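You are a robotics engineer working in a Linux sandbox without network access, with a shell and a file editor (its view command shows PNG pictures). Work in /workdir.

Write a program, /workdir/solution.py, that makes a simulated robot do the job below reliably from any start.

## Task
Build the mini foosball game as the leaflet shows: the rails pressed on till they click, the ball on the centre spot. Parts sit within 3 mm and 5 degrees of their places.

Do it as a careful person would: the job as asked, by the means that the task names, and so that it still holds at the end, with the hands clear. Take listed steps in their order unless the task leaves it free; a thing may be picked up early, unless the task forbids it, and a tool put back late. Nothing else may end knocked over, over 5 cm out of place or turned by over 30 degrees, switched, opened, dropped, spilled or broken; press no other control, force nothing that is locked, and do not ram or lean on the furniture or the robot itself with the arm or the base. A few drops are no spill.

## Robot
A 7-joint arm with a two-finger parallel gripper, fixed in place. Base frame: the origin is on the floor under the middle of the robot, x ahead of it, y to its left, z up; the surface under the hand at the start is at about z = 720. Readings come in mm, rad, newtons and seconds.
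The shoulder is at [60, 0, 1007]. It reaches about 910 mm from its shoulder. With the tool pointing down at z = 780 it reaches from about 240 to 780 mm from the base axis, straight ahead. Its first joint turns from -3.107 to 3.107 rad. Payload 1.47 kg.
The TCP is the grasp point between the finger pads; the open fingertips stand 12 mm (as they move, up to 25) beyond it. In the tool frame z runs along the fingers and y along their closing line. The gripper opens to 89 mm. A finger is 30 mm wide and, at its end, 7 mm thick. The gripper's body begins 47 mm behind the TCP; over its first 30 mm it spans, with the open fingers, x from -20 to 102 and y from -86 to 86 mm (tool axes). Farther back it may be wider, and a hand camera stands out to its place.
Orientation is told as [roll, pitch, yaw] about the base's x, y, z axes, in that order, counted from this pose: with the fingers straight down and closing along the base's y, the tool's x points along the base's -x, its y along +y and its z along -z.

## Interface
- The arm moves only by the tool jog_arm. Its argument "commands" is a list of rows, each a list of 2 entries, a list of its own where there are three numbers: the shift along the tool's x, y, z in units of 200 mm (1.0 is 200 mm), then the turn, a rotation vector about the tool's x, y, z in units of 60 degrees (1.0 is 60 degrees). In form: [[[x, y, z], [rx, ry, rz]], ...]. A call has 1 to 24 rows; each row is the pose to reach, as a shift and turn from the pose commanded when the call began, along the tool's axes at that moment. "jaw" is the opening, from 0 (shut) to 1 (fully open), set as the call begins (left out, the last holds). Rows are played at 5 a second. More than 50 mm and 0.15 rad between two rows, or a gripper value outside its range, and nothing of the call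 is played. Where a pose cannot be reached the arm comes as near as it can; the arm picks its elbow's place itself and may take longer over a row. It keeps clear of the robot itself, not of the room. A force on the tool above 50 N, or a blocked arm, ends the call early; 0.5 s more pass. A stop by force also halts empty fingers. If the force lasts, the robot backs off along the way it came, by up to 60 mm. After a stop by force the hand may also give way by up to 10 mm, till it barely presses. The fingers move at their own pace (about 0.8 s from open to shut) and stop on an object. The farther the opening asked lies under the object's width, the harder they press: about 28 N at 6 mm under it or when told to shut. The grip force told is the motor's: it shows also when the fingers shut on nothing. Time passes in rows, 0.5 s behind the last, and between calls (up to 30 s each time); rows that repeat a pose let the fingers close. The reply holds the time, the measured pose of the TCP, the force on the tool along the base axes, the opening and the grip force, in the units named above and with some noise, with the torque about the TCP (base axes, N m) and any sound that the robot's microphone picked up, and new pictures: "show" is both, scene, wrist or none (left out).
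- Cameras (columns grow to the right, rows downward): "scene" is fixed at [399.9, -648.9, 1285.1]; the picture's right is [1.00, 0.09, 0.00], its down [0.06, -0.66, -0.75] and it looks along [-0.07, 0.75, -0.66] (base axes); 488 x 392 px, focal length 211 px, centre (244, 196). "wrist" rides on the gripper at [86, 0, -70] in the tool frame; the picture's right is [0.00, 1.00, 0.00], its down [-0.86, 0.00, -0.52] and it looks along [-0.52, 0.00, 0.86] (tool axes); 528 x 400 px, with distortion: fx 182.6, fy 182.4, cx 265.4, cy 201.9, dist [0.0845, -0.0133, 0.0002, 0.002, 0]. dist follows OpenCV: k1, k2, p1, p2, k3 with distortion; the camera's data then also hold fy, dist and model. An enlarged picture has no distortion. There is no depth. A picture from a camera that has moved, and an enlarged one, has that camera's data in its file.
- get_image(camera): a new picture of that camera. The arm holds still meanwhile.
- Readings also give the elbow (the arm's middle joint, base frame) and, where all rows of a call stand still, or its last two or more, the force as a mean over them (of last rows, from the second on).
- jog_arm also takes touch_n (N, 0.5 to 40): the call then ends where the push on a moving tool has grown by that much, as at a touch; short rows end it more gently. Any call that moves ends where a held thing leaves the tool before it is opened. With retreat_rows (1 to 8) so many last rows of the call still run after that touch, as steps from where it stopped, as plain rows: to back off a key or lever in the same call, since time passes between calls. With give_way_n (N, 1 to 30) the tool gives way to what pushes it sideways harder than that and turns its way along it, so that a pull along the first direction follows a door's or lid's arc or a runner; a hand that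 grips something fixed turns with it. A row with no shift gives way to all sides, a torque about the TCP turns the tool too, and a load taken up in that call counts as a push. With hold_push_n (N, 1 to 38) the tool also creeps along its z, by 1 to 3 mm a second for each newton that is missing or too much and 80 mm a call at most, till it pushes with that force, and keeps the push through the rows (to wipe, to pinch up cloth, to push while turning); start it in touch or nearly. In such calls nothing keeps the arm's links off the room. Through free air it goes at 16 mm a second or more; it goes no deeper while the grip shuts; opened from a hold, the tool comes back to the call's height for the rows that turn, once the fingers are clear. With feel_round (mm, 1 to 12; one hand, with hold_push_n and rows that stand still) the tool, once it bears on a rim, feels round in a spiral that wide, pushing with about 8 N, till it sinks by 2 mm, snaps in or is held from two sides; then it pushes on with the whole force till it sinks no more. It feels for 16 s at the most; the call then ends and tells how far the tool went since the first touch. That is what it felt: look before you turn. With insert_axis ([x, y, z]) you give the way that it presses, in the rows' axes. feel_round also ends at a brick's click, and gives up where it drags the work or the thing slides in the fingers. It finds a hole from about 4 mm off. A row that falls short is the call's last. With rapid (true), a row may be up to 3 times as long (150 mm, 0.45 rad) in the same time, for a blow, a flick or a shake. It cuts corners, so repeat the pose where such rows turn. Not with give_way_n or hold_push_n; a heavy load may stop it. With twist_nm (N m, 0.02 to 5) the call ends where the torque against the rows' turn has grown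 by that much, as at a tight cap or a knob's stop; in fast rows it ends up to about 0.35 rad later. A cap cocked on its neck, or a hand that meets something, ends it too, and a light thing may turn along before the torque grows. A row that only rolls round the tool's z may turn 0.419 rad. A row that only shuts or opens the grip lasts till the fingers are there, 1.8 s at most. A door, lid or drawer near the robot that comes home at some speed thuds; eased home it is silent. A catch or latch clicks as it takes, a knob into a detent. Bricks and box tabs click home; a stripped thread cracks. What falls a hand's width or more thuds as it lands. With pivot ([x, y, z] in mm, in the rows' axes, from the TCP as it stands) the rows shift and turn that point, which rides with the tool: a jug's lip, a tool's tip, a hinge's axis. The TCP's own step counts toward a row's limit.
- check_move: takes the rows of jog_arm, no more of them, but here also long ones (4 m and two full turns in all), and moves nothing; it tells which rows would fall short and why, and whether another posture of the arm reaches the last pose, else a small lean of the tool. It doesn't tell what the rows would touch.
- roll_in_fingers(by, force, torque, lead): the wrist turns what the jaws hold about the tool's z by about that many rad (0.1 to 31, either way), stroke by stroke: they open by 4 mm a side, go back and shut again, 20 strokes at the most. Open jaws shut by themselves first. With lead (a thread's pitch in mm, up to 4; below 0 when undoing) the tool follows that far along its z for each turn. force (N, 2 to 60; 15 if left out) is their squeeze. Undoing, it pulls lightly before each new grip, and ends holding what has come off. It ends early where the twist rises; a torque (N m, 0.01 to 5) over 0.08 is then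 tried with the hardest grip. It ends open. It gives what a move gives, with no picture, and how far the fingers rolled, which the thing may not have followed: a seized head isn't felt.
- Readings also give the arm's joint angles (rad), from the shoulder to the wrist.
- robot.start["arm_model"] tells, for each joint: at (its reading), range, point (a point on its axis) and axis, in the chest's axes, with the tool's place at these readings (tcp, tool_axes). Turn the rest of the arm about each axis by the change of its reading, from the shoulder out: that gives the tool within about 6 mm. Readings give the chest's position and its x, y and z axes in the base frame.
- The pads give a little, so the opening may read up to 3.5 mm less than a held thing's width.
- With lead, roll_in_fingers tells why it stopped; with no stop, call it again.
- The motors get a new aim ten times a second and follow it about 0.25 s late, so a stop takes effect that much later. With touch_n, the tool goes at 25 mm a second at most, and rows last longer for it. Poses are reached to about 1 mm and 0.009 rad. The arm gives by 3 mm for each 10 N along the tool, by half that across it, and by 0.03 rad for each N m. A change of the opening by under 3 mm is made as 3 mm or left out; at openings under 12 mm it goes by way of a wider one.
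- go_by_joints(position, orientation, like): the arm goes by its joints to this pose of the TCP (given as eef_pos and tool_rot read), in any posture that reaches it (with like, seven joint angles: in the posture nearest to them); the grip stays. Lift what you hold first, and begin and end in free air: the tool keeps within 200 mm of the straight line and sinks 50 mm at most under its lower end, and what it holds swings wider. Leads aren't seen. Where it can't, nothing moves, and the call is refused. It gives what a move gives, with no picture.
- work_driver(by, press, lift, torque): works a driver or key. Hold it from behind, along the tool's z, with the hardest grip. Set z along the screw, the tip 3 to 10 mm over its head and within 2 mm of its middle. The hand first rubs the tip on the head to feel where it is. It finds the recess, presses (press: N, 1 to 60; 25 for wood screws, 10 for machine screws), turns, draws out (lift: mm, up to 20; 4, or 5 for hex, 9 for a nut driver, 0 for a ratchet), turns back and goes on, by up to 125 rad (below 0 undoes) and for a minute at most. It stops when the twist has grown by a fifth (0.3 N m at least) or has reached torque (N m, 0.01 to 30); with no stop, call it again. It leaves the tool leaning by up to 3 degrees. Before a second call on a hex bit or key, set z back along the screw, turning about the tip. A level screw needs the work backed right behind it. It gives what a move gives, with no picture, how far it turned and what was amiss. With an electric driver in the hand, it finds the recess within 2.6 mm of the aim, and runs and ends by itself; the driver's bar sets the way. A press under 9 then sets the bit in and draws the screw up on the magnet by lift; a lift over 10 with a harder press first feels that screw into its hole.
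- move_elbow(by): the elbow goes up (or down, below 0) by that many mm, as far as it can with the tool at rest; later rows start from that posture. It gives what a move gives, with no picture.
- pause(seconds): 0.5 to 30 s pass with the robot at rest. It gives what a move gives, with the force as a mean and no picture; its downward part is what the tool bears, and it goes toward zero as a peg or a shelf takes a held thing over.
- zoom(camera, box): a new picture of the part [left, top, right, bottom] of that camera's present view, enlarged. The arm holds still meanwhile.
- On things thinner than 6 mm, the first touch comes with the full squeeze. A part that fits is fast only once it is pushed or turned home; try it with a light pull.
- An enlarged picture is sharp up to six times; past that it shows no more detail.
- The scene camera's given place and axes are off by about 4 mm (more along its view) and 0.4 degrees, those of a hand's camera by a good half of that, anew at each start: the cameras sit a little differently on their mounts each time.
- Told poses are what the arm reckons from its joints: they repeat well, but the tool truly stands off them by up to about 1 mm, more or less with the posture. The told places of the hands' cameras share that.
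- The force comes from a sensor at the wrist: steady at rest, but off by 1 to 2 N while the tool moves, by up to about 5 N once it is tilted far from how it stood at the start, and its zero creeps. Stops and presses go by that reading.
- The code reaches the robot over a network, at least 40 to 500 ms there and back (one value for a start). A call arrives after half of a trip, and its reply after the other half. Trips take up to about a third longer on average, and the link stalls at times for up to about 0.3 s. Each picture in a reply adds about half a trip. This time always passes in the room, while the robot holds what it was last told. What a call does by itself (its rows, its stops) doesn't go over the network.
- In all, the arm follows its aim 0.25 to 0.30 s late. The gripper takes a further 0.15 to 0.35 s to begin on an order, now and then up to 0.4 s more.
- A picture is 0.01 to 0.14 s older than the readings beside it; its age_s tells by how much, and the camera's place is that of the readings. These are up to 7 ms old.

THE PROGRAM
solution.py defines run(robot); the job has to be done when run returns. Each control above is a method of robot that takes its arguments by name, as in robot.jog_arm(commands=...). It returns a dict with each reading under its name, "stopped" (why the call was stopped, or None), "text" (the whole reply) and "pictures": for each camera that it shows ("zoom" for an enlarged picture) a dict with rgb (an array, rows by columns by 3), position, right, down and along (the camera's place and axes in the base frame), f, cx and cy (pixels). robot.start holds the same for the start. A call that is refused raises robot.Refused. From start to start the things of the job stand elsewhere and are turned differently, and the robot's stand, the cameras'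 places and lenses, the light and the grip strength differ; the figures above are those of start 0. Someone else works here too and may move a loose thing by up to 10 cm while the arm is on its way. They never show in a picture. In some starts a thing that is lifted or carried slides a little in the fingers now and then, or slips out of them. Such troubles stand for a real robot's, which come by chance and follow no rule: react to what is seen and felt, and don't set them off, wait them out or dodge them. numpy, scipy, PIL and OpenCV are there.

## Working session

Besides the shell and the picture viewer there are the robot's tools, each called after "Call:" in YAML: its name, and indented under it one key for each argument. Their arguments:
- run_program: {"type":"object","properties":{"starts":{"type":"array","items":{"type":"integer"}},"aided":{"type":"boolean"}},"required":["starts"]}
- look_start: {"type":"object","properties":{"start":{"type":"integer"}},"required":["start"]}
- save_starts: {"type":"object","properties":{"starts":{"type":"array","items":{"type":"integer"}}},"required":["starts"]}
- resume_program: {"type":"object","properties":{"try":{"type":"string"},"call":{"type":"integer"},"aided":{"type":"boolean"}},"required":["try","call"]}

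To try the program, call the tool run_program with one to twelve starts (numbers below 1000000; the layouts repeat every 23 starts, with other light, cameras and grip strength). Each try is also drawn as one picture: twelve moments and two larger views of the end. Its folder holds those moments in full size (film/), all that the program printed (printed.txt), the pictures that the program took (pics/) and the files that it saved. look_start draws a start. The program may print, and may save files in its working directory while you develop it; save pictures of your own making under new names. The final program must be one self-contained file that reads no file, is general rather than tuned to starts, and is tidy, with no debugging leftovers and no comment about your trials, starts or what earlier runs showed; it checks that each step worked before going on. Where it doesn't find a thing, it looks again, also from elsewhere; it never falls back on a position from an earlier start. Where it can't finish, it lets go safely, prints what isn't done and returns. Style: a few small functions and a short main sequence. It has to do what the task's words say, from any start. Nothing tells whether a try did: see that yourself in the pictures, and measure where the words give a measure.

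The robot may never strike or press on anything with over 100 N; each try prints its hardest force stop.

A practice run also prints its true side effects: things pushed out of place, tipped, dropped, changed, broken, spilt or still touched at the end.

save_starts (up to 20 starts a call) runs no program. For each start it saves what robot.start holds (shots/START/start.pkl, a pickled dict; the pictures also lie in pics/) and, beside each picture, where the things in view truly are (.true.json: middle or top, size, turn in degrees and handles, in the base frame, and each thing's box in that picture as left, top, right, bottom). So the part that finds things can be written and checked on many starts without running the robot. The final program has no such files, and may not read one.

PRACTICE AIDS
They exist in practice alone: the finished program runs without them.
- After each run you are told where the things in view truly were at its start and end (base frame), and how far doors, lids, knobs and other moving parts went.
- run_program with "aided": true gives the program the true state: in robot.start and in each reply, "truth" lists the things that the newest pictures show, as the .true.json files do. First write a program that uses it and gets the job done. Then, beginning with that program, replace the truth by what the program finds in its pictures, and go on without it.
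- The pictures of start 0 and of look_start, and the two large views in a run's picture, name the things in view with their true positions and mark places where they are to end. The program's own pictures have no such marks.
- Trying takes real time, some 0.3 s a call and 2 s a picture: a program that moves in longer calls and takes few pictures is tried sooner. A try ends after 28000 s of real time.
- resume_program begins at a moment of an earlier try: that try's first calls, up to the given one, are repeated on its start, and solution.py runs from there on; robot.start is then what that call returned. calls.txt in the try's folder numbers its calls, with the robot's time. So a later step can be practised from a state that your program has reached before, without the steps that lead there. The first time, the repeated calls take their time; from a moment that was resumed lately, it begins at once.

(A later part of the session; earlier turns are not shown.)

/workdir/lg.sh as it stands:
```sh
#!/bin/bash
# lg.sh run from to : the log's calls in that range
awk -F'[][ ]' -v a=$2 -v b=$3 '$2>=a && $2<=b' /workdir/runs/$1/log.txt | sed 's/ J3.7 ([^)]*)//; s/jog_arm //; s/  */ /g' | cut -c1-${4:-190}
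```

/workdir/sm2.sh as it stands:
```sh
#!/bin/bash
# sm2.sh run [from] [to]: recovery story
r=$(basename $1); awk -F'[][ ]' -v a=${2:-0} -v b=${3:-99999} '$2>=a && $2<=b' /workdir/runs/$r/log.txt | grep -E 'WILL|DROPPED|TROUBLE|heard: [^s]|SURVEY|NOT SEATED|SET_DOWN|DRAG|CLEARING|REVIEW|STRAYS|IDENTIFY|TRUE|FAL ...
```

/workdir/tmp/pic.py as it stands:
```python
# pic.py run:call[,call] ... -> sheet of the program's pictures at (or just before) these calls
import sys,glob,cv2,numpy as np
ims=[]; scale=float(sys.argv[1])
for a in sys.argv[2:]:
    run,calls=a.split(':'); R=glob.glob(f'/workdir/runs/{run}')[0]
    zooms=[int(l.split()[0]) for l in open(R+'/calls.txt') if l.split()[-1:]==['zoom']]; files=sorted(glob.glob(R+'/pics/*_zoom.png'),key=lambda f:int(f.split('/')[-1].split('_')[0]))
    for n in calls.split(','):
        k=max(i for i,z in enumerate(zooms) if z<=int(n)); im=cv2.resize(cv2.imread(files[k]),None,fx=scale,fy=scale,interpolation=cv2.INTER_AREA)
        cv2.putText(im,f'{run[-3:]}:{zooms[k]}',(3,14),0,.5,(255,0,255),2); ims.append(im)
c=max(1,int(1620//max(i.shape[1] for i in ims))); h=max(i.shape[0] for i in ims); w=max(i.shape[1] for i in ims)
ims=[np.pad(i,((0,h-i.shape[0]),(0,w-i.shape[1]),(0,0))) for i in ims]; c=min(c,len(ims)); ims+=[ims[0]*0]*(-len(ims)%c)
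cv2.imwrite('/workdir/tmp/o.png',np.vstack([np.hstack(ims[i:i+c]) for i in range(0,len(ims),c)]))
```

Call:
run_program:
  starts: [128,129,130,131,132,133,134,142]
  aided: true

```text
start 128: the program ran to its end; ended at 2065 s after 632 calls; force stops 0; side effects: none; picture: runs/027_start128/film.png
truly, at the start (base frame, mm): game board middle [408.0, 473.0, 732.0], turned -45.0 degrees; corner post middle [122.0, 401.0, 762.0], turned -15.0 degrees; corner post middle [335.0, 222.0, 762.0], turned -17.0 degrees; corner post middle [288.0, 245.0, 762.0], turned 42.0 degrees; corner post middle [409.0, 131.0, 762.0], turned -29.0 degrees; side wall middle [525.0, 288.0, 754.0], turned 45.0 degrees; red goal wall middle [372.0, 300.0, 750.0], turned -35.0 degrees; side wall middle [556.0, 257.0, 754.0], turned 45.0 degrees; blue goal wall middle [208.0, 416.0, 750.0], turned -41.0 degrees; red two-player rod middle [186.0, 644.0, 758.0], turned -43.0 degrees; blue three-player rod middle [175.0, 712.0, 758.0], turned 137.0 degrees; red three-player rod middle [107.0, 718.0, 758.0], turned -43.0 degrees; blue two-player rod middle [255.0, 639.0, 758.0], turned 137.0 degrees; small ball middle [-56.0, 642.0, 734.0], turned -43.0 degrees; long rail middle [589.0, 204.0, 728.0], turned 41.0 degrees; short rail middle [588.0, 83.0, 728.0], turned 45.0 degrees
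truly, at the end (base frame, mm): game board middle [407.0, 473.0, 732.0], turned -45.0 degrees; corner post middle [242.0, 515.0, 770.0], turned -45.0 degrees; corner post middle [365.0, 638.0, 770.0], turned 45.0 degrees; corner post middle [449.0, 307.0, 770.0], turned 45.0 degrees; corner post middle [573.0, 430.0, 770.0], turned -44.0 degrees; side wall middle [525.0, 332.0, 754.0], turned 45.0 degrees; red goal wall middle [367.0, 305.0, 750.0], turned -34.0 degrees; side wall middle [543.0, 313.0, 753.0], turned 45.0 degrees; blue goal wall middle [208.0, 416.0, 750.0], turned -41.0 degrees; red two-player rod middle [186.0, 644.0, 758.0], turned -43.0 degrees; blue three-player rod middle [175.0, 712.0, 758.0], turned 137.0 degrees; red three-player rod middle [107.0, 718.0, 758.0], turned -43.0 degrees; blue two-player rod middle [255.0, 639.0, 758.0], turned 137.0 degrees; small ball middle [-56.0, 642.0, 734.0], turned -43.0 degrees; long rail middle [589.0, 204.0, 728.0], turned 41.0 degrees; short rail middle [588.0, 83.0, 728.0], turned 45.0 degrees
Stopped: the hand met something. Not done: side wall, side wall, red goal wall, blue goal wall, red 2-player rod, red 3-player rod, blue 3-player rod, blue 2-player rod, long rail, long rail, short rail, short rail, ball.

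start 129: the program ran to its end; ended at 1337 s after 710 calls; force stops 0; side effects: none; picture: runs/027_start129/film.png
truly, at the start (base frame, mm): game board middle [363.0, 439.0, 732.0], turned -50.0 degrees; corner post middle [121.0, 360.0, 762.0], turned -36.0 degrees; corner post middle [201.0, 248.0, 762.0], turned -115.0 degrees; corner post middle [327.0, 178.0, 762.0], turned 124.0 degrees; corner post middle [265.0, 206.0, 762.0], turned -41.0 degrees; side wall middle [496.0, 266.0, 754.0], turned 42.0 degrees; red goal wall middle [321.0, 263.0, 750.0], turned -41.0 degrees; side wall middle [525.0, 233.0, 754.0], turned 42.0 degrees; blue goal wall middle [187.0, 382.0, 750.0], turned -37.0 degrees; red two-player rod middle [106.0, 570.0, 758.0], turned -45.0 degrees; blue three-player rod middle [98.0, 639.0, 758.0], turned 135.0 degrees; red three-player rod middle [30.0, 647.0, 758.0], turned -45.0 degrees; blue two-player rod middle [175.0, 563.0, 758.0], turned 135.0 degrees; small ball middle [-83.0, 620.0, 734.0], turned -48.0 degrees; long rail middle [523.0, 154.0, 728.0], turned 40.0 degrees; short rail middle [553.0, 38.0, 728.0], turned 54.0 degrees
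truly, at the end (base frame, mm): game board middle [363.0, 439.0, 732.0], turned -50.0 degrees; corner post middle [202.0, 495.0, 770.0], turned -49.0 degrees; corner post middle [525.0, 383.0, 770.0], turned -140.0 degrees; corner post middle [335.0, 608.0, 770.0], turned 40.0 degrees; corner post middle [392.0, 271.0, 770.0], turned -50.0 degrees; side wall middle [430.0, 496.0, 774.0], turned 130.0 degrees; red goal wall middle [261.0, 560.0, 774.0], turned 40.0 degrees; side wall middle [297.0, 383.0, 774.0], turned 130.0 degrees; blue goal wall middle [465.0, 319.0, 774.0], turned -140.0 degrees; red two-player rod middle [280.0, 506.0, 776.0], turned -50.0 degrees; blue three-player rod middle [358.0, 480.0, 776.0], turned 130.0 degrees; red three-player rod middle [371.0, 399.0, 776.0], turned -50.0 degrees; blue two-player rod middle [449.0, 374.0, 776.0], turned 130.0 degrees; small ball middle [363.0, 439.0, 753.0], turned -103.0 degrees; long rail middle [430.0, 496.0, 804.0], turned 130.0 degrees; short rail middle [459.0, 327.0, 804.0], turned 40.0 degrees

start 130: the program ran to its end; ended at 2015 s after 910 calls; force stops 0; side effects: minifoos dish tipped; minifoos dish on the floor; picture: runs/027_start130/film.png
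truly, at the start (base frame, mm): game board middle [316.0, 536.0, 732.0], turned -48.0 degrees; corner post middle [-88.0, 573.0, 762.0], turned -128.0 degrees; corner post middle [170.0, 337.0, 762.0], turned 47.0 degrees; corner post middle [8.0, 530.0, 762.0], turned -62.0 degrees; corner post middle [318.0, 174.0, 762.0], turned -57.0 degrees; side wall middle [439.0, 339.0, 754.0], turned 42.0 degrees; red goal wall middle [268.0, 350.0, 750.0], turned -54.0 degrees; side wall middle [469.0, 306.0, 754.0], turned 42.0 degrees; blue goal wall middle [135.0, 476.0, 750.0], turned -36.0 degrees; red two-player rod middle [73.0, 671.0, 758.0], turned -45.0 degrees; blue three-player rod middle [65.0, 740.0, 758.0], turned 135.0 degrees; red three-player rod middle [-4.0, 748.0, 758.0], turned -45.0 degrees; blue two-player rod middle [141.0, 663.0, 758.0], turned 135.0 degrees; small ball middle [-122.0, 735.0, 734.0], turned -60.0 degrees; long rail middle [488.0, 246.0, 728.0], turned 43.0 degrees; short rail middle [544.0, 123.0, 728.0], turned 60.0 degrees
truly, at the end (base frame, mm): game board middle [316.0, 536.0, 732.0], turned -48.0 degrees; corner post middle [152.0, 586.0, 770.0], turned -138.0 degrees; corner post middle [479.0, 486.0, 770.0], turned 42.0 degrees; corner post middle [281.0, 704.0, 770.0], turned -48.0 degrees; corner post middle [350.0, 369.0, 770.0], turned -48.0 degrees; side wall middle [380.0, 595.0, 774.0], turned 132.0 degrees; red goal wall middle [209.0, 652.0, 774.0], turned 42.0 degrees; side wall middle [251.0, 478.0, 774.0], turned 132.0 degrees; blue goal wall middle [421.0, 419.0, 774.0], turned -138.0 degrees; red two-player rod middle [229.0, 600.0, 776.0], turned -48.0 degrees; blue three-player rod middle [308.0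, 577.0, 776.0], turned 133.0 degrees; red three-player rod middle [324.0, 497.0, 776.0], turned -48.0 degrees; blue two-player rod middle [402.0, 473.0, 776.0], turned 132.0 degrees; small ball middle [316.0, 536.0, 753.0], turned 123.0 degrees; long rail middle [380.0, 595.0, 804.0], turned -48.0 degrees; short rail middle [216.0, 644.0, 804.0], turned 42.0 degrees

start 131: the program ran to its end; ended at 2021 s after 869 calls; force stops 0; side effects: none; picture: runs/027_start131/film.png
truly, at the start (base frame, mm): game board middle [525.0, 207.0, 732.0], turned -88.0 degrees; corner post middle [358.0, 504.0, 762.0], turned -75.0 degrees; corner post middle [305.0, 267.0, 762.0], turned -113.0 degrees; corner post middle [300.0, 64.0, 762.0], turned 51.0 degrees; corner post middle [315.0, 130.0, 762.0], turned -44.0 degrees; side wall middle [467.0, -26.0, 754.0], turned -2.0 degrees; red goal wall middle [374.0, 99.0, 750.0], turned -91.0 degrees; side wall middle [465.0, -70.0, 754.0], turned -2.0 degrees; blue goal wall middle [378.0, 340.0, 750.0], turned -86.0 degrees; red two-player rod middle [548.0, 524.0, 758.0], turned -68.0 degrees; blue three-player rod middle [568.0, 590.0, 758.0], turned 112.0 degrees; red three-player rod middle [508.0, 624.0, 758.0], turned -68.0 degrees; blue two-player rod middle [608.0, 490.0, 758.0], turned 112.0 degrees; small ball middle [325.0, 592.0, 734.0], turned -64.0 degrees; long rail middle [419.0, -118.0, 728.0], turned -1.0 degrees; short rail middle [394.0, -223.0, 728.0], turned 0.0 degrees
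truly, at the end (base frame, mm): game board middle [525.0, 207.0, 732.0], turned -88.0 degrees; corner post middle [432.0, 351.0, 770.0], turned -87.0 degrees; corner post middle [444.0, 57.0, 770.0], turned -178.0 degrees; corner post middle [606.0, 358.0, 770.0], turned 92.0 degrees; corner post middle [619.0, 64.0, 770.0], turned -88.0 degrees; side wall middle [612.0, 211.0, 774.0], turned -88.0 degrees; red goal wall middle [518.0, 365.0, 774.0], turned 2.0 degrees; side wall middle [438.0, 204.0, 774.0], turned 92.0 degrees; blue goal wall middle [531.0, 50.0, 774.0], turned -178.0 degrees; red two-player rod middle [499.0, 312.0, 776.0], turned -88.0 degrees; blue three-player rod middle [545.0, 243.0, 776.0], turned 92.0 degrees; red three-player rod middle [505.0, 172.0, 776.0], turned -88.0 degrees; blue two-player rod middle [551.0, 103.0, 776.0], turned 92.0 degrees; small ball middle [525.0, 207.0, 753.0], turned -106.0 degrees; long rail middle [612.0, 211.0, 804.0], turned 92.0 degrees; short rail middle [531.0, 60.0, 804.0], turned 2.0 degrees

start 132: the program ran to its end; ended at 1952 s after 713 calls; force stops 0; side effects: none; picture: runs/027_start132/film.png
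truly, at the start (base frame, mm): game board middle [516.0, 46.0, 732.0], turned -88.0 degrees; corner post middle [346.0, 428.0, 762.0], turned 113.0 degrees; corner post middle [316.0, -60.0, 762.0], turned -170.0 degrees; corner post middle [287.0, 157.0, 762.0], turned -80.0 degrees; corner post middle [292.0, -126.0, 762.0], turned -35.0 degrees; side wall middle [473.0, -181.0, 754.0], turned 1.0 degrees; red goal wall middle [371.0, -53.0, 750.0], turned -89.0 degrees; side wall middle [474.0, -225.0, 754.0], turned 1.0 degrees; blue goal wall middle [357.0, 195.0, 750.0], turned -100.0 degrees; red two-player rod middle [511.0, 384.0, 758.0], turned -103.0 degrees; blue three-player rod middle [565.0, 427.0, 758.0], turned 77.0 degrees; red three-player rod middle [622.0, 505.0, 747.0], turned 81.0 degrees; blue two-player rod middle [541.0, 322.0, 758.0], turned 77.0 degrees; small ball middle [349.0, 499.0, 734.0], turned -87.0 degrees; long rail middle [430.0, -265.0, 728.0], turned 0.0 degrees; short rail middle [349.0, -376.0, 728.0], turned -180.0 degrees
truly, at the end (base frame, mm): game board middle [517.0, 46.0, 732.0], turned -88.0 degrees; corner post middle [609.0, -97.0, 770.0], turned 1.0 degrees; corner post middle [435.0, -104.0, 770.0], turned -177.0 degrees; corner post middle [424.0, 190.0, 770.0], turned -88.0 degrees; corner post middle [598.0, 196.0, 770.0], turned 2.0 degrees; side wall middle [430.0, -141.0, 754.0], turned -5.0 degrees; red goal wall middle [372.0, -41.0, 750.0], turned -89.0 degrees; side wall middle [427.0, -168.0, 753.0], turned -5.0 degrees; blue goal wall middle [357.0, 195.0, 750.0], turned -100.0 degrees; red two-player rod middle [511.0, 384.0, 758.0], turned -103.0 degrees; blue three-player rod middle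 [565.0, 427.0, 758.0], turned 77.0 degrees; red three-player rod middle [622.0, 505.0, 747.0], turned 81.0 degrees; blue two-player rod middle [541.0, 322.0, 758.0], turned 77.0 degrees; long rail middle [430.0, -265.0, 728.0], turned 0.0 degrees; short rail middle [349.0, -376.0, 728.0], turned -180.0 degrees; long rail middle [454.0, -326.0, 728.0], turned 6.0 degrees
Stopped: the hand met something. Not done: side wall, side wall, red goal wall, blue goal wall, red 2-player rod, red 3-player rod, blue 3-player rod, blue 2-player rod, long rail, long rail, short rail, short rail, ball.

start 133: the program ran to its end; ended at 1898 s after 918 calls; force stops 0; side effects: none; picture: runs/027_start133/film.png
truly, at the start (base frame, mm): game board middle [512.0, 4.0, 732.0], turned -87.0 degrees; corner post middle [306.0, 177.0, 762.0], turned 77.0 degrees; corner post middle [300.0, -244.0, 762.0], turned -82.0 degrees; corner post middle [292.0, -165.0, 762.0], turned -158.0 degrees; corner post middle [330.0, 257.0, 762.0], turned -171.0 degrees; side wall middle [484.0, -228.0, 754.0], turned -1.0 degrees; red goal wall middle [352.0, -88.0, 750.0], turned -85.0 degrees; side wall middle [484.0, -272.0, 754.0], turned -1.0 degrees; blue goal wall middle [361.0, 117.0, 750.0], turned -91.0 degrees; red two-player rod middle [490.0, 326.0, 758.0], turned -94.0 degrees; blue three-player rod middle [537.0, 377.0, 758.0], turned 86.0 degrees; red three-player rod middle [498.0, 434.0, 758.0], turned -94.0 degrees; blue two-player rod middle [529.0, 269.0, 758.0], turned 86.0 degrees; small ball middle [301.0, 377.0, 734.0], turned -90.0 degrees; long rail middle [472.0, -321.0, 728.0], turned -1.0 degrees; short rail middle [409.0, -434.0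, 728.0], turned 176.0 degrees
truly, at the end (base frame, mm): game board middle [512.0, 4.0, 732.0], turned -87.0 degrees; corner post middle [432.0, -147.0, 770.0], turned 3.0 degrees; corner post middle [606.0, -139.0, 770.0], turned -87.0 degrees; corner post middle [419.0, 147.0, 770.0], turned -87.0 degrees; corner post middle [593.0, 155.0, 770.0], turned -177.0 degrees; side wall middle [600.0, 7.0, 774.0], turned 93.0 degrees; red goal wall middle [505.0, 162.0, 774.0], turned 3.0 degrees; side wall middle [426.0, -1.0, 774.0], turned 93.0 degrees; blue goal wall middle [519.0, -154.0, 774.0], turned -177.0 degrees; red two-player rod middle [486.0, 108.0, 776.0], turned -87.0 degrees; blue three-player rod middle [534.0, 39.0, 776.0], turned 93.0 degrees; red three-player rod middle [484.0, -32.0, 776.0], turned -87.0 degrees; blue two-player rod middle [541.0, -101.0, 776.0], turned 93.0 degrees; small ball middle [512.0, 4.0, 753.0], turned 168.0 degrees; long rail middle [600.0, 7.0, 804.0], turned 93.0 degrees; short rail middle [505.0, 151.0, 804.0], turned -177.0 degrees

start 134: the program ran to its end; ended at 1732 s after 820 calls; force stops 0; side effects: none; picture: runs/027_start134/film.png
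truly, at the start (base frame, mm): game board middle [365.0, 447.0, 732.0], turned -51.0 degrees; corner post middle [149.0, 354.0, 762.0], turned -73.0 degrees; corner post middle [72.0, 477.0, 762.0], turned -85.0 degrees; corner post middle [266.0, 216.0, 762.0], turned 84.0 degrees; corner post middle [315.0, 155.0, 762.0], turned 177.0 degrees; side wall middle [493.0, 251.0, 754.0], turned 47.0 degrees; red goal wall middle [292.0, 260.0, 750.0], turned -43.0 degrees; side wall middle [525.0, 221.0, 754.0], turned 47.0 degrees; blue goal wall middle [180.0, 403.0, 750.0], turned -51.0 degrees; red two-player rod middle [126.0, 639.0, 758.0], turned -59.0 degrees; blue three-player rod middle [135.0, 707.0, 758.0], turned 121.0 degrees; red three-player rod middle [70.0, 731.0, 758.0], turned -59.0 degrees; blue two-player rod middle [191.0, 615.0, 758.0], turned 121.0 degrees; small ball middle [-80.0, 612.0, 734.0], turned -65.0 degrees; long rail middle [524.0, 162.0, 728.0], turned 45.0 degrees; short rail middle [611.0, 83.0, 728.0], turned -129.0 degrees
truly, at the end (base frame, mm): game board middle [365.0, 447.0, 732.0], turned -51.0 degrees; corner post middle [525.0, 386.0, 770.0], turned -141.0 degrees; corner post middle [389.0, 277.0, 770.0], turned -141.0 degrees; corner post middle [341.0, 616.0, 770.0], turned 129.0 degrees; corner post middle [205.0, 507.0, 770.0], turned -141.0 degrees; side wall middle [433.0, 501.0, 774.0], turned 129.0 degrees; red goal wall middle [266.0, 569.0, 774.0], turned 39.0 degrees; side wall middle [297.0, 392.0, 774.0], turned 129.0 degrees; blue goal wall middle [463.0, 323.0, 774.0], turned -141.0 degrees; red two-player rod middle [283.0, 515.0, 776.0], turned -51.0 degrees; blue three-player rod middle [359.0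, 487.0, 776.0], turned 129.0 degrees; red three-player rod middle [371.0, 406.0, 776.0], turned -51.0 degrees; blue two-player rod middle [447.0, 378.0, 776.0], turned 129.0 degrees; small ball middle [365.0, 447.0, 753.0], turned -121.0 degrees; long rail middle [433.0, 501.0, 804.0], turned 129.0 degrees; short rail middle [272.0, 561.0, 804.0], turned -141.0 degrees

start 142: the program ran to its end; ended at 1791 s after 815 calls; force stops 0; side effects: none; picture: runs/027_start142/film.png
truly, at the start (base frame, mm): game board middle [636.0, 109.0, 732.0], turned -90.0 degrees; corner post middle [471.0, 315.0, 762.0], turned -119.0 degrees; corner post middle [389.0, 280.0, 762.0], turned -101.0 degrees; corner post middle [438.0, 9.0, 762.0], turned 73.0 degrees; corner post middle [442.0, -78.0, 762.0], turned -3.0 degrees; side wall middle [631.0, -111.0, 754.0], turned 0.0 degrees; red goal wall middle [488.0, 2.0, 750.0], turned -93.0 degrees; side wall middle [631.0, -155.0, 754.0], turned 0.0 degrees; blue goal wall middle [438.0, 159.0, 750.0], turned -89.0 degrees; red two-player rod middle [634.0, 402.0, 758.0], turned -72.0 degrees; blue three-player rod middle [658.0, 466.0, 758.0], turned 108.0 degrees; red three-player rod middle [600.0, 504.0, 758.0], turned -72.0 degrees; blue two-player rod middle [755.0, 385.0, 758.0], turned 103.0 degrees; small ball middle [410.0, 494.0, 734.0], turned -90.0 degrees; long rail middle [552.0, -212.0, 728.0], turned 5.0 degrees; short rail middle [511.0, -297.0, 728.0], turned 1.0 degrees
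truly, at the end (base frame, mm): game board middle [635.0, 109.0, 732.0], turned -90.0 degrees; corner post middle [723.0, -38.0, 770.0], turned -180.0 degrees; corner post middle [722.0, 257.0, 770.0], turned -90.0 degrees; corner post middle [548.0, 256.0, 770.0], turned 90.0 degrees; corner post middle [549.0, -38.0, 770.0], turned 0.0 degrees; side wall middle [723.0, 109.0, 774.0], turned 90.0 degrees; red goal wall middle [634.0, 267.0, 774.0], turned 0.0 degrees; side wall middle [549.0, 109.0, 774.0], turned 90.0 degrees; blue goal wall middle [635.0, -48.0, 774.0], turned -180.0 degrees; red two-player rod middle [614.0, 214.0, 776.0], turned -90.0 degrees; blue three-player rod middle [658.0, 144.0, 776.0], turned 90.0 degrees; red three-player rod middle [614.0, 74.0, 776.0], turned -90.0 degrees; blue two-player rod middle [658.0, 4.0, 776.0], turned 90.0 degrees; small ball middle [635.0, 109.0, 753.0], turned -140.0 degrees; long rail middle [723.0, 109.0, 804.0], turned 90.0 degrees; short rail middle [634.0, 256.0, 804.0], turned 0.0 degrees
```

```bash
cd /workdir; for r in 128 132; do echo "=== $r"; W=125 ./sm2.sh 027_start$r | grep -v 'FALLEN\|TRUE' | head -16; done;  echo === 130; W=125 ./sm2.sh 027_start130 | grep -v 'FALLEN\|TRUE'
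```

```text
=== 128
[48 99] SURVEY missing []
[55 149] WILL DROP [4, 7, 11, 13]
[162 360] DROPPED
[179 391] REVIEW side wall (525 289 724) (520 293 724) (0 0 1.0)
[189 430] IDENTIFY side wall 3 (557.4 254.8 735.1)(0 -0.79 0.61)
[189 430] CLEARING side wall (0 0 0)
[196 476] TROUBLE in grasp it is not in the fingers
[213 516] REVIEW side wall (520 293 724) (517 297 724) (0 0 1.0)
[223 555] IDENTIFY side wall 3 (553.4 264.9 735.3)(0 -0.79 0.61)
[223 555] CLEARING side wall (0 0 0)
[228 593] TROUBLE in grasp it is not in the fingers
[243 625] REVIEW side wall (517 297 724) (512 306 724) (0 0 1.0)
[253 665] IDENTIFY side wall 3 (552.7 271.6 735.0)(0 -0.79 0.61)
[253 665] CLEARING side wall (0 0 0)
[258 708] TROUBLE in grasp the hand met something
[287 787] IDENTIFY side wall 3 (552.7 271.4 735.3)(0 -0.79 0.61)
=== 132
[51 102] SURVEY missing []
[58 147] WILL DROP [1, 4, 8, 12, 16]
[86 188] DROPPED
[113 262] IDENTIFY corner post 2 (285.2 -121.1 720.6)(0 0 1.00)
[201 449] DROPPED
[218 480] REVIEW side wall (474 -181 724) (473 -173 724) (0 0 1.0)
[248 576] IDENTIFY side wall 3 (472.3 -221.8 730.9)(-0.02 -0.70 0.72)
[248 576] CLEARING side wall (0 0 0)
[253 612] TROUBLE in grasp it is not in the fingers
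[300 744] IDENTIFY side wall 3
[305 758] TROUBLE in grasp the hand met something
[330 824] IDENTIFY side wall 3 (470.9 -169.7 725.2)(0 -0.15 0.99)
[334 838] TROUBLE in grasp the hand met something
[359 904] IDENTIFY side wall 3 (470.6 -169.1 725.0)(0 0.15 0.99)
[363 918] TROUBLE in grasp the hand met something
[390 987] IDENTIFY side wall 3 (470.3 -168.0 724.9)(0 -0.14 0.99)
=== 130
[52 102] SURVEY missing []
[59 149] WILL DROP [4, 7, 8, 12]
[165 338] DROPPED
[180 367] REVIEW red goal wall (260 343 720) (258 339 724) (0 1.0 0)
[190 412] IDENTIFY side wall 3 (318.4 428.3 747.2)(0 1.00 0)
[200 446] SET_DOWN side wall done
[209 468] IDENTIFY side wall 1 (434.8 405.6 815.7)(0 -1.00 -0.01)
[272 598] IDENTIFY red goal wall 1 (257.2 339.0 723.5)(0 1.00 -0.01)
[287 644] SET_DOWN red goal wall done
[297 668] IDENTIFY red goal wall 1 (196.6 665.8 814.7)(0 1.00 0.01)
[332 739] DROPPED
[357 810] IDENTIFY blue goal wall 3 (110.5 456.6 724.2)(0 1.00 -0.02)
[368 844] SET_DOWN blue goal wall done
[379 868] IDENTIFY blue goal wall 1 (434.9 404.5 815.9)(0 1.00 0)
[414 939] DROPPED
[441 1035] IDENTIFY red 2-player rod 3 (89.4 687.1 769.8)(0 0 1.00)
[557 1229] STRAYS []
[566 1254] DROPPED
[591 1330] IDENTIFY long rail 3 (251.7 476.7 797.2)(0 0.01 1.00)
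[734 1580] TROUBLE in insert it is not seen in the fingers
[741 1604] SET_DOWN ball done
[759 1655] (190.1 635.1 932.2) heard: thud, thud, thud
[779 1705] IDENTIFY ball 3
[779 1705] IDENTIFY ball 0
[809 1758] SURVEY missing ['ball']
[840 1851] IDENTIFY ball 3 (24.1 604.5 730.5)(0 0 1.00)
[844 1866] TROUBLE in grasp the hand met something
[879 1961] IDENTIFY ball 3 (24.5 604.1 730.9)(0 0 1.00)
[904 2015] END cpu 227 views 288
```

```bash
cd /workdir && for r in 129 131 133 134 142; do echo "=== $r snaps $(grep -c 'heard: snap' runs/027_start$r/log.txt)"; W=110 ./sm2.sh 027_start$r | grep -v 'FALLEN\|TRUE\|SET_DOWN\|SURVEY missing ..$\|STRAYS ..$'; done
```

```text
=== 129 snaps 4
[57 142] WILL DROP [1, 5, 11]
[86 195] DROPPED
[114 268] IDENTIFY corner post 2 (336.0 534.8 755.7)(-0.01 1.00 0.01)
[135 338] IDENTIFY corner post 1 (363.8 439.8 744.1)(0 0 1.00)
[246 514] (485.1 277.7 892.4) heard: thud
[246 514] DROPPED
[271 580] IDENTIFY side wall 3 (493.7 266.6 724.1)(0 0 1.00)
[450 866] DROPPED
[477 957] IDENTIFY blue 2-player rod 3 (161.8 550.5 769.6)(0 0.03 1.00)
[710 1337] END cpu 177 views 242
=== 131 snaps 4
[57 150] WILL DROP [3, 5, 6, 9, 12]
[135 292] (342.7 132.4 909.3) heard: thud
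[135 292] DROPPED
[151 324] REVIEW red goal wall (363 99 720) (369 101 720) (0 0 1.0)
[161 370] IDENTIFY corner post 3 (342.0 155.5 732.0)(1.00 0 0)
[184 443] IDENTIFY corner post 1 (524.6 206.2 744.0)(0 0 1.00)
[243 552] DROPPED
[258 580] REVIEW long rail (418 -118 720) (416 -133 720) (0 0 1.0)
[268 622] IDENTIFY side wall 3 (462.8 -70.5 743.3)(-0.02 0.96 -0.29)
[268 622] CLEARING side wall (12 89 0)
[274 657] DRAG side wall done
[283 681] IDENTIFY side wall 1 (551.9 -82.0 740.6)(-0.02 0.97 -0.25)
[283 681] CLEARING side wall (7 50 0)
[289 715] DRAG side wall done
[298 740] IDENTIFY side wall 1 (601.4 -86.6 739.8)(-0.01 0.97 -0.25)
[319 803] IDENTIFY side wall 1 (517.6 383.4 814.8)(0 1.00 0)
[353 875] DROPPED
[381 951] IDENTIFY red goal wall 3 (344.7 121.1 723.4)(0 1.00 -0.01)
[402 1015] IDENTIFY red goal wall 1 (517.6 384.6 814.6)(0 1.00 0.01)
[495 1185] DROPPED
[521 1281] IDENTIFY red 3-player rod 3 (524.4 629.5 768.5)(0 -0.04 1.00)
[613 1458] TROUBLE in grasp the hand met something
[631 1500] REVIEW long rail (416 -133 720) (417 -138 720) (0 0 1.0)
[641 1547] IDENTIFY long rail 3 (482.2 -166.6 720.5)(0 -0.01 1.00)
[641 1547] CLEARING long rail (35 -36 0)
[647 1574] DRAG long rail done
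[656 1599] IDENTIFY long rail 1 (449.5 -204.7 720.1)(0 0.01 1.00)
[662 1620] DROPPED
[687 1701] IDENTIFY long rail 3 (456.8 -206.5 720.1)(0 0.01 1.00)
[869 2021] END cpu 285 views 268
=== 133 snaps 4
[60 159] WILL DROP [8, 12, 16]
[286 537] DROPPED
[311 629] IDENTIFY red 2-player rod 3 (510.7 324.6 769.3)(0 0.07 1.00)
[367 729] INSPECT red 3-player rod (-2.40 0.57 0.70)(-0.32 -0.05 -0.06) 0.87 NOT SEATED
[376 753] IDENTIFY red 3-player rod 1 (516.4 -31.5 787.5)(0 0 1.00)
[409 819] (512.7 360.4 881.2) stopped in row 8: the held thing left the tool; the commanded pose is now the me
[409 819] TROUBLE in insert it slipped out of the fingers
[436 916] IDENTIFY blue 3-player rod 3 (519.1 377.8 769.5)(0 0.03 1.00)
[506 1046] DROPPED
[532 1126] IDENTIFY long rail 2 (460.4 -378.6 720.6)(0 0.01 1.00)
[639 1288] TROUBLE in insert it does not go in
[668 1374] IDENTIFY long rail 3 (473.8 -319.7 720.3)(0 0.01 1.00)
[791 1592] TROUBLE in grasp the hand met something
[820 1666] IDENTIFY ball 3 (300.6 377.8 734.4)(0 0 1.00)
[827 1688] DROPPED
[854 1754] IDENTIFY ball 3 (506.8 -17.7 754.3)(0 0 1.00)
[865 1776] TROUBLE in insert it is not seen in the fingers
[893 1848] IDENTIFY ball 3 (504.6 -14.6 754.2)(0 0 1.00)
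[918 1898] END cpu 275 views 316
=== 134 snaps 4
[60 156] WILL DROP [5, 8, 13]
[196 387] DROPPED
[243 512] IDENTIFY side wall 3 (498.2 255.5 740.1)(0 -0.98 -0.17)
[248 535] TROUBLE in grasp it is not in the fingers
[293 660] IDENTIFY side wall 3 (496.6 260.5 727.7)(0 1.00 -0.08)
[293 660] CLEARING side wall (0 0 0)
[297 690] TROUBLE in grasp the hand met something
[322 756] IDENTIFY side wall 3 (493.5 247.8 738.4)(0 0.98 0.18)
[342 813] IDENTIFY side wall 1 (474.8 309.1 815.8)(0 -1.00 0)
[437 984] DROPPED
[464 1078] IDENTIFY red 2-player rod 3 (143.9 649.9 769.2)(0 0.09 1.00)
[627 1351] DROPPED
[653 1426] IDENTIFY long rail 3 (371.1 219.1 737.2)(-0.07 1.00 -0.05)
[674 1496] IDENTIFY long rail 1 (393.3 278.3 812.4)(0 0.03 1.00)
[820 1732] END cpu 224 views 261
=== 142 snaps 4
[59 148] WILL DROP [6, 8, 14]
[228 436] DROPPED
[244 466] REVIEW blue goal wall (428 158 720) (414 160 720) (0 0 1.0)
[254 507] IDENTIFY red goal wall 3 (449.8 -17.4 723.6)(0 1.00 -0.01)
[277 572] IDENTIFY red goal wall 1 (634.4 286.5 815.5)(0 1.00 0)
[340 679] DROPPED
[365 770] IDENTIFY red 2-player rod 3 (654.3 408.0 769.1)(0 0.02 1.00)
[455 918] IDENTIFY blue 2-player rod 1 (741.5 381.0 775.3)(-0.30 0.04 0.95)
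[455 918] CLEARING blue 2-player rod (20 -88 0)
[458 941] short
[458 941] TROUBLE in drag the arm did not get there
[460 944] short
[482 1028] IDENTIFY blue 2-player rod 2 (739.9 380.3 771.5)(-0.23 0.05 0.97)
[487 1056] (600.9 212.7 953.6) stopped in row 24: the held thing left the tool; the commanded pose is now the 
[487 1056] TROUBLE in set_down it slipped out of the fingers
[513 1148] IDENTIFY blue 2-player rod 3 (586.5 273.7 800.4)(-0.43 0.05 0.90)
[516 1167] TROUBLE in grasp the hand met something
[541 1256] IDENTIFY blue 2-player rod 3 (586.5 273.5 800.5)(-0.43 0.04 0.90)
[544 1277] TROUBLE in grasp the hand met something
[569 1367] IDENTIFY blue 2-player rod 3 (586.6 273.9 800.0)(-0.43 0.04 0.90)
[687 1558] DROPPED
[712 1628] IDENTIFY short rail 2 (512.3 -289.6 721.0)(0.01 -0.02 1.00)
[815 1791] END cpu 449 views 263
```

```bash
cd /workdir && ./lg.sh 027_start130 718 760 170 | grep -v 'measure\|FIND\|FALLEN\|fit board\|TRUE' | head -36; ./lg.sh 027_start133 858 865 170 | grep 'fit ball\|GRASP\|TROUBLE'; python3 tmp/pic.py 1 027_start130:725,730,734 027_start133:862,865,819
```

```text
[718 1545] . 1 (414.5 428.5 837.1) (-0.1 0.1 -137.7) F (-1.8 -2.7 11.2) T (-0.08 0.09 -0.02) w 0.0 
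[719 1546] . 1 (414.6 428.5 837.0) (-0.1 0.2 -137.7) F (-2.8 -3.5 15.6) T (-0.12 0.16 -0.02) w 0.0 
[720 1547] . 1 (414.7 428.7 836.9) (-0.1 0.2 -137.7) F (-4.1 -4.7 18.9) T (-0.17 0.18 -0.03) w 0.0 
[721 1548] . 1 (414.3 428.3 836.3) (-0.1 0.3 -137.7) F (-3.1 -4.4 21.0) T (-0.17 0.25 -0.02) w 0.0 heard: snap
[722 1550] . 6 (411.8 425.0 881.8) (-0.1 0.0 -137.7) F (-0.1 -0.8 0.1) T (0.10 -0.01 -0.02) w 0.0 
[722 1550] PRESS short rail done
[722 1550] PLAN ball 1 (-121.9 734.7 730.0) up (0.00 0.00 1.00) grip (-5.3 0.0 23.8) 32 lean 21 21 spin -2.61 -1.95 to (-0 0 34) (0 0 1)
[723 1557] . 24 {'jaw': 0.36} (85.6 582.6 882.4) (-9.1 -11.5 159.6) F (-0.2 -0.6 0.3) T (0.07 -0.03 -0.04) w 31.8 
[724 1560] . 12 {'jaw': 0.36} (-85.4 696.5 882.2) (0.0 -20.8 134.1) F (-0.4 -1.1 0.2) T (0.14 -0.04 -0.07) w 31.8 
[725 1560] fit ball 1 (2.65 -0.59 0.00)(0.00 0.00 -2.25) 0.84
[726 1565] . 5 {'touch_n': 5} (-112.0 725.7 782.6) (0.1 -20.7 131.6) F (-0.3 -0.9 0.3) T (0.10 -0.05 -0.06) w 31.8 
[727 1565] fit ball 1 (2.47 0.07 0.00)(0.00 0.00 -5.99) 0.33
[728 1568] . 8 {'touch_n': 5} (-121.9 734.7 755.7) (0.0 -20.8 126.1) F (-0.5 -0.2 2.8) T (0.10 -0.09 -0.08) w 31.8 
[729 1570] . 3 {'jaw': 0.12} (-121.7 734.0 753.8) (0.0 -20.7 125.7) F (-0.5 -0.8 0.3) T (0.09 -0.08 -0.06) w 20.0 
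[729 1570] GRASP ball done
[730 1576] . 24 (161.1 551.6 864.2) (0.2 -19.1 130.0) F (-0.6 -1.1 0.2) T (0.13 -0.07 -0.07) w 20.0 
[731 1580] . 16 (319.2 531.8 811.0) (-0.1 -20.6 132.0) F (-0.4 -0.8 0.3) T (0.10 -0.05 -0.06) w 20.0 
[732 1580] fit ball 1 (0.66 0.59 0.29)(-0.00 0.00 0.00) 0.27
[733 1580] fit ball 1 (-0.26 0.40 0.91)(-0.00 -1.16 0.00) 0.25
[733 1580] fit ball 1 (3.73 -0.68 -4.46)(0.00 1.92 -0.00) 0.27
[734 1580] fit ball 1 (0.13 -0.60 0.17)(0.00 0.08 -0.00) 0.24
[734 1580] fit ball 1 (-1.76 -0.66 -2.97)(0.00 0.47 -0.00) 0.27
[734 1580] TROUBLE in insert it is not seen in the fingers
[735 1587] . 24 (32.1 630.9 864.7) (-0.5 -21.1 127.9) F (-0.5 -0.8 0.1) T (0.10 -0.06 -0.06) w 20.0 
[736 1591] . 11 (-126.0 738.7 864.3) (-0.4 -22.8 126.0) F (-0.3 -0.8 0.2) T (0.09 -0.04 -0.06) w 20.0 
[737 1595] . 9 {'touch_n': 5} (-125.6 736.9 775.5) (0.1 -23.0 125.8) F (-0.1 -0.7 0.0) T (0.09 -0.01 -0.05) w 20.0 
[738 1599] . 14 {'touch_n': 3} (-125.1 737.9 752.8) (0.0 -23.0 125.8) F (-0.2 -0.9 0.7) T (0.09 -0.05 -0.06) w 20.0 stopped in row 14: TOUCH
[739 1600] . 3 {'jaw': 0.36} (-125.1 737.9 752.7) (0.0 -23.0 125.8) F (-0.4 -0.8 -0.1) T (0.10 -0.06 -0.07) w 31.4 
[740 1602] . 6 (-116.7 726.2 785.0) (0.0 -23.0 125.8) F (-0.4 -1.0 0.0) T (0.11 -0.05 -0.07) w 31.4 
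[741 1604] . 4 (-116.6 726.5 878.1) (0.0 -23.0 125.8) F (-0.4 -0.7 -0.3) T (0.09 -0.04 -0.07) w 31.4 
[741 1604] SET_DOWN ball done
[742 1610] . 24 (209.1 504.6 910.1) (-4.7 2.6 -142.9) F (-0.3 -0.7 -0.1) T (0.07 -0.02 -0.02) w 31.4 
[743 1612] . 10 (309.9 525.6 921.8) (0.1 0.0 -115.5) F (0.0 -0.8 -0.2) T (0.09 0.02 -0.02) w 31.4 
[745 1618] . 24 (-159.0 732.4 945.5) (0.1 24.8 -73.2) F (-0.2 -0.3 -0.1) T (0.02 -0.03 -0.04) w 31.4 
[746 1619] . 2 (-175.4 732.2 947.0) (-0.2 25.9 -72.3) F (-0.4 -0.8 -0.1) T (0.08 -0.04 -0.06) w 31.4 
[748 1623] . 12 (-45.6 658.4 967.4) (-0.2 0.1 -80.7) F (-0.2 -0.6 -0.2) T (0.06 0.00 -0.02) w 31.4 
[858 1771] GRASP ball done
[860 1774] fit ball 1 (-0.60 -0.13 0.59)(0.00 -0.10 0.00) 0.76
[863 1776] fit ball 1 (-0.79 0.45 -0.42)(-0.00 -0.00 0.00) 0.17
[863 1776] fit ball 1 (2.06 -0.08 -0.45)(0.00 0.00 -0.00) 0.23
[863 1776] fit ball 1 (-3.88 0.21 -3.20)(-0.00 -0.00 -0.00) 0.23
[864 1776] fit ball 1 (-0.48 0.48 0.55)(-0.00 -0.91 0.00) 0.26
[865 1776] fit ball 1 (0.06 0.66 0.15)(-0.00 -0.41 0.00) 0.27
[865 1776] TROUBLE in insert it is not seen in the fingers
```

View /workdir/tmp/o.png

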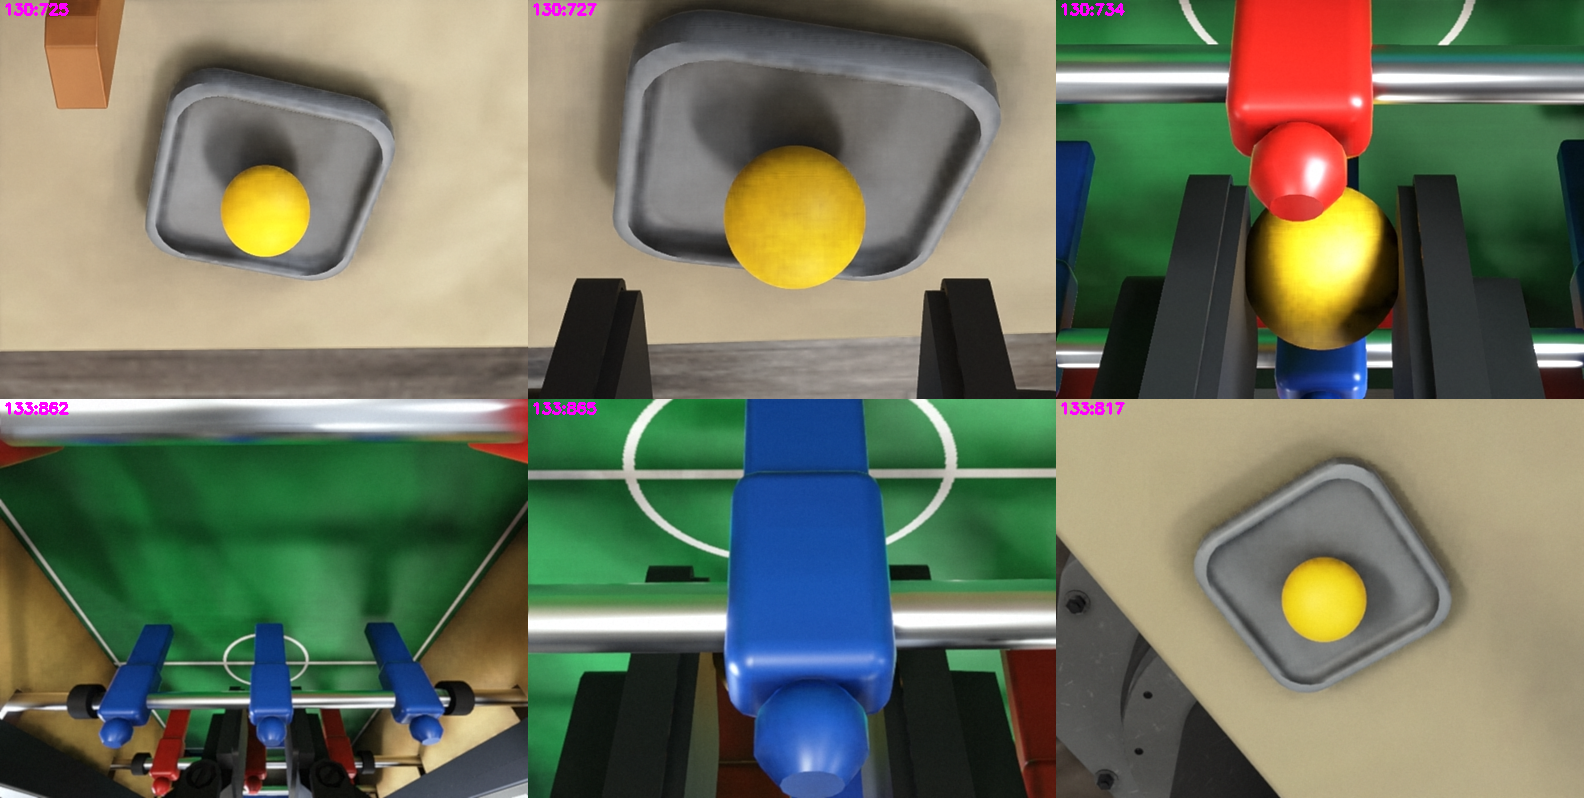

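```bash
cd /workdir && ./lg.sh 027_start133 572 612 150 | grep -v 'measure\|FIND\|FALLEN\|fit board\|TRUE' | awk '/ fit /{last=$0; next} {if(last)print last; last=""; print}' | grep -v "\. 5 {'touch_n': 4}" | head -24; ./lg.sh 027_start133 785 791 150 | grep 'PLAN\|TOUCH\|fit ball'; echo; ./lg.sh 027_start142 446 487 190 | grep 'PLAN' | awk 'length>60' | sed -n '1p;$p'; grep -h 'PLAN blue 2\|FIND blue 2' runs/023_start27/log.txt runs/027_start142/log.txt | cut -c1-190 | head -4; python3 tmp/pic.py 1 027_start142:449,452,455
```

```text
[572 1203] . 8 {'touch_n': 5} (520.8 -321.5 748.1) (-0.2 0.2 178.6) F (0.2 -0.8 1.3) T (0.11 0.03 0.00) w 26.1 
[573 1205] . 3 {'jaw': 0.06} (521.0 -321.5 748.0) (-0.2 0.2 178.6) F (0.2 -0.9 1.3) T (0.12 0.00 0.00) w 14.0 
[573 1205] GRASP long rail done
[574 1211] . 24 (516.7 -41.1 863.2) (-0.1 0.2 -113.1) F (0.3 -1.0 1.0) T (0.16 0.04 0.01) w 14.0 
[575 1213] . 9 (596.6 56.0 863.7) (0.0 -0.2 -87.4) F (0.0 -1.2 0.9) T (0.18 0.03 0.01) w 14.0 
[578 1213] fit long rail 3 (-1.09 -0.05 -3.84)(0.00 -0.03 -0.07) 0.69
[579 1216] . 3 {'touch_n': 5} (596.8 57.0 847.4) (0.0 -0.2 -87.2) F (0.4 -0.8 1.1) T (0.14 0.06 0.00) w 14.0 
[583 1216] fit long rail 3 (-0.53 0.02 -3.74)(0.00 -0.12 -0.04) 0.68
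[587 1227] . 20 {'touch_n': 4} (596.5 57.1 834.0) (0.2 -0.5 -87.3) F (0.3 0.0 3.9) T (-0.30 0.00 0.01) w 14.0 
[588 1229] . 3 (597.4 57.2 857.6) (-0.3 0.8 -87.3) F (0.2 -0.9 1.1) T (0.15 0.04 0.00) w 14.0 
[591 1229] fit long rail 3 (0.63 0.02 0.30)(0.00 0.04 -0.03) 0.73
[592 1231] . 2 {'touch_n': 5} (596.6 57.0 848.5) (0.1 0.2 -87.4) F (0.2 -1.0 1.2) T (0.17 0.04 0.00) w 14.0 
[596 1231] fit long rail 3 (-0.51 0.01 -0.15)(-0.00 -0.12 -0.01) 0.73
[601 1244] . 20 {'touch_n': 4} (597.1 57.0 833.1) (-0.1 -0.3 -87.4) F (0.6 -0.1 4.0) T (-0.31 0.02 0.01) w 14.0 
[602 1246] . 3 (596.4 56.9 858.2) (-0.2 1.0 -87.5) F (-0.2 -0.9 1.3) T (0.15 -0.01 0.00) w 14.0 
[605 1246] fit long rail 3 (0.60 0.01 -0.07)(-0.00 -0.04 -0.02) 0.75
[606 1248] . 2 {'touch_n': 5} (596.9 55.7 847.9) (0.2 0.4 -87.5) F (0.1 -0.8 1.3) T (0.13 0.04 0.00) w 14.0 
[610 1248] fit long rail 3 (-0.48 0.01 -3.76)(-0.00 -0.07 -0.00) 0.74
[785 1575] PLAN ball 0 (300.8 378.0 730.0) up (0.00 0.00 1.00) grip (0.0 0.0 20.0) 32 lean 0 0 spin 1.48 1.61 to (0 0 34) (0 0 1)
[788 1584] fit ball 1 (1.71 -0.86 -0.00)(0.00 0.00 2.89) 0.75
[790 1589] fit ball 1 (1.23 0.22 -0.00)(0.00 0.00 -5.96) 0.48
[791 1592] . 8 {'touch_n': 5} (303.1 375.3 753.0) (0.1 0.1 -40.7) F (0.0 -0.6 2.5) T (0.11 0.03 -0.02) w 32.0 stopped in row 8: TOUCH

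[455 918] PLAN blue 2-player rod 359 (741.5 381.0 775.3) up (-0.30 0.04 0.95) grip (-45.2 0.0 16.7) 22 lean 4 21 spin -0.3 -0.0 to (105 0 67) (0 0 1)
[482 1028] PLAN blue 2-player rod 124 (739.9 380.3 771.5) up (-0.23 0.05 0.97) grip (-45.2 0.0 16.7) 22 lean 8 21 spin 2.84 -0.0 to (105 0 67) (0 0 1)
[49 93] FIND blue 2-player rod [(0.35, '(739 381 777)', 18), (0.14, '(744 375 768)', 15), (0.01, '(878 847 760)', 11)]
[379 640] PLAN blue 2-player rod (738.7 381.4 776.7) grip (-47.6 0.0 17.3) lean 13 31 spin -0.29 0.0
[51 97] FIND blue 2-player rod 0.09(762 -17 767)(-0.2 -0.0 1.0) 0.08(761 9 768)(-0.1 0.0 1.0) 0.02(568 801 768)(0.2 0.0 1.0)
[455 918] PLAN blue 2-player rod 359 (741.5 381.0 775.3) up (-0.30 0.04 0.95) grip (-45.2 0.0 16.7) 22 lean 4 21 spin -0.3 -0.0 to (105 0 67) (0 0 1)
```

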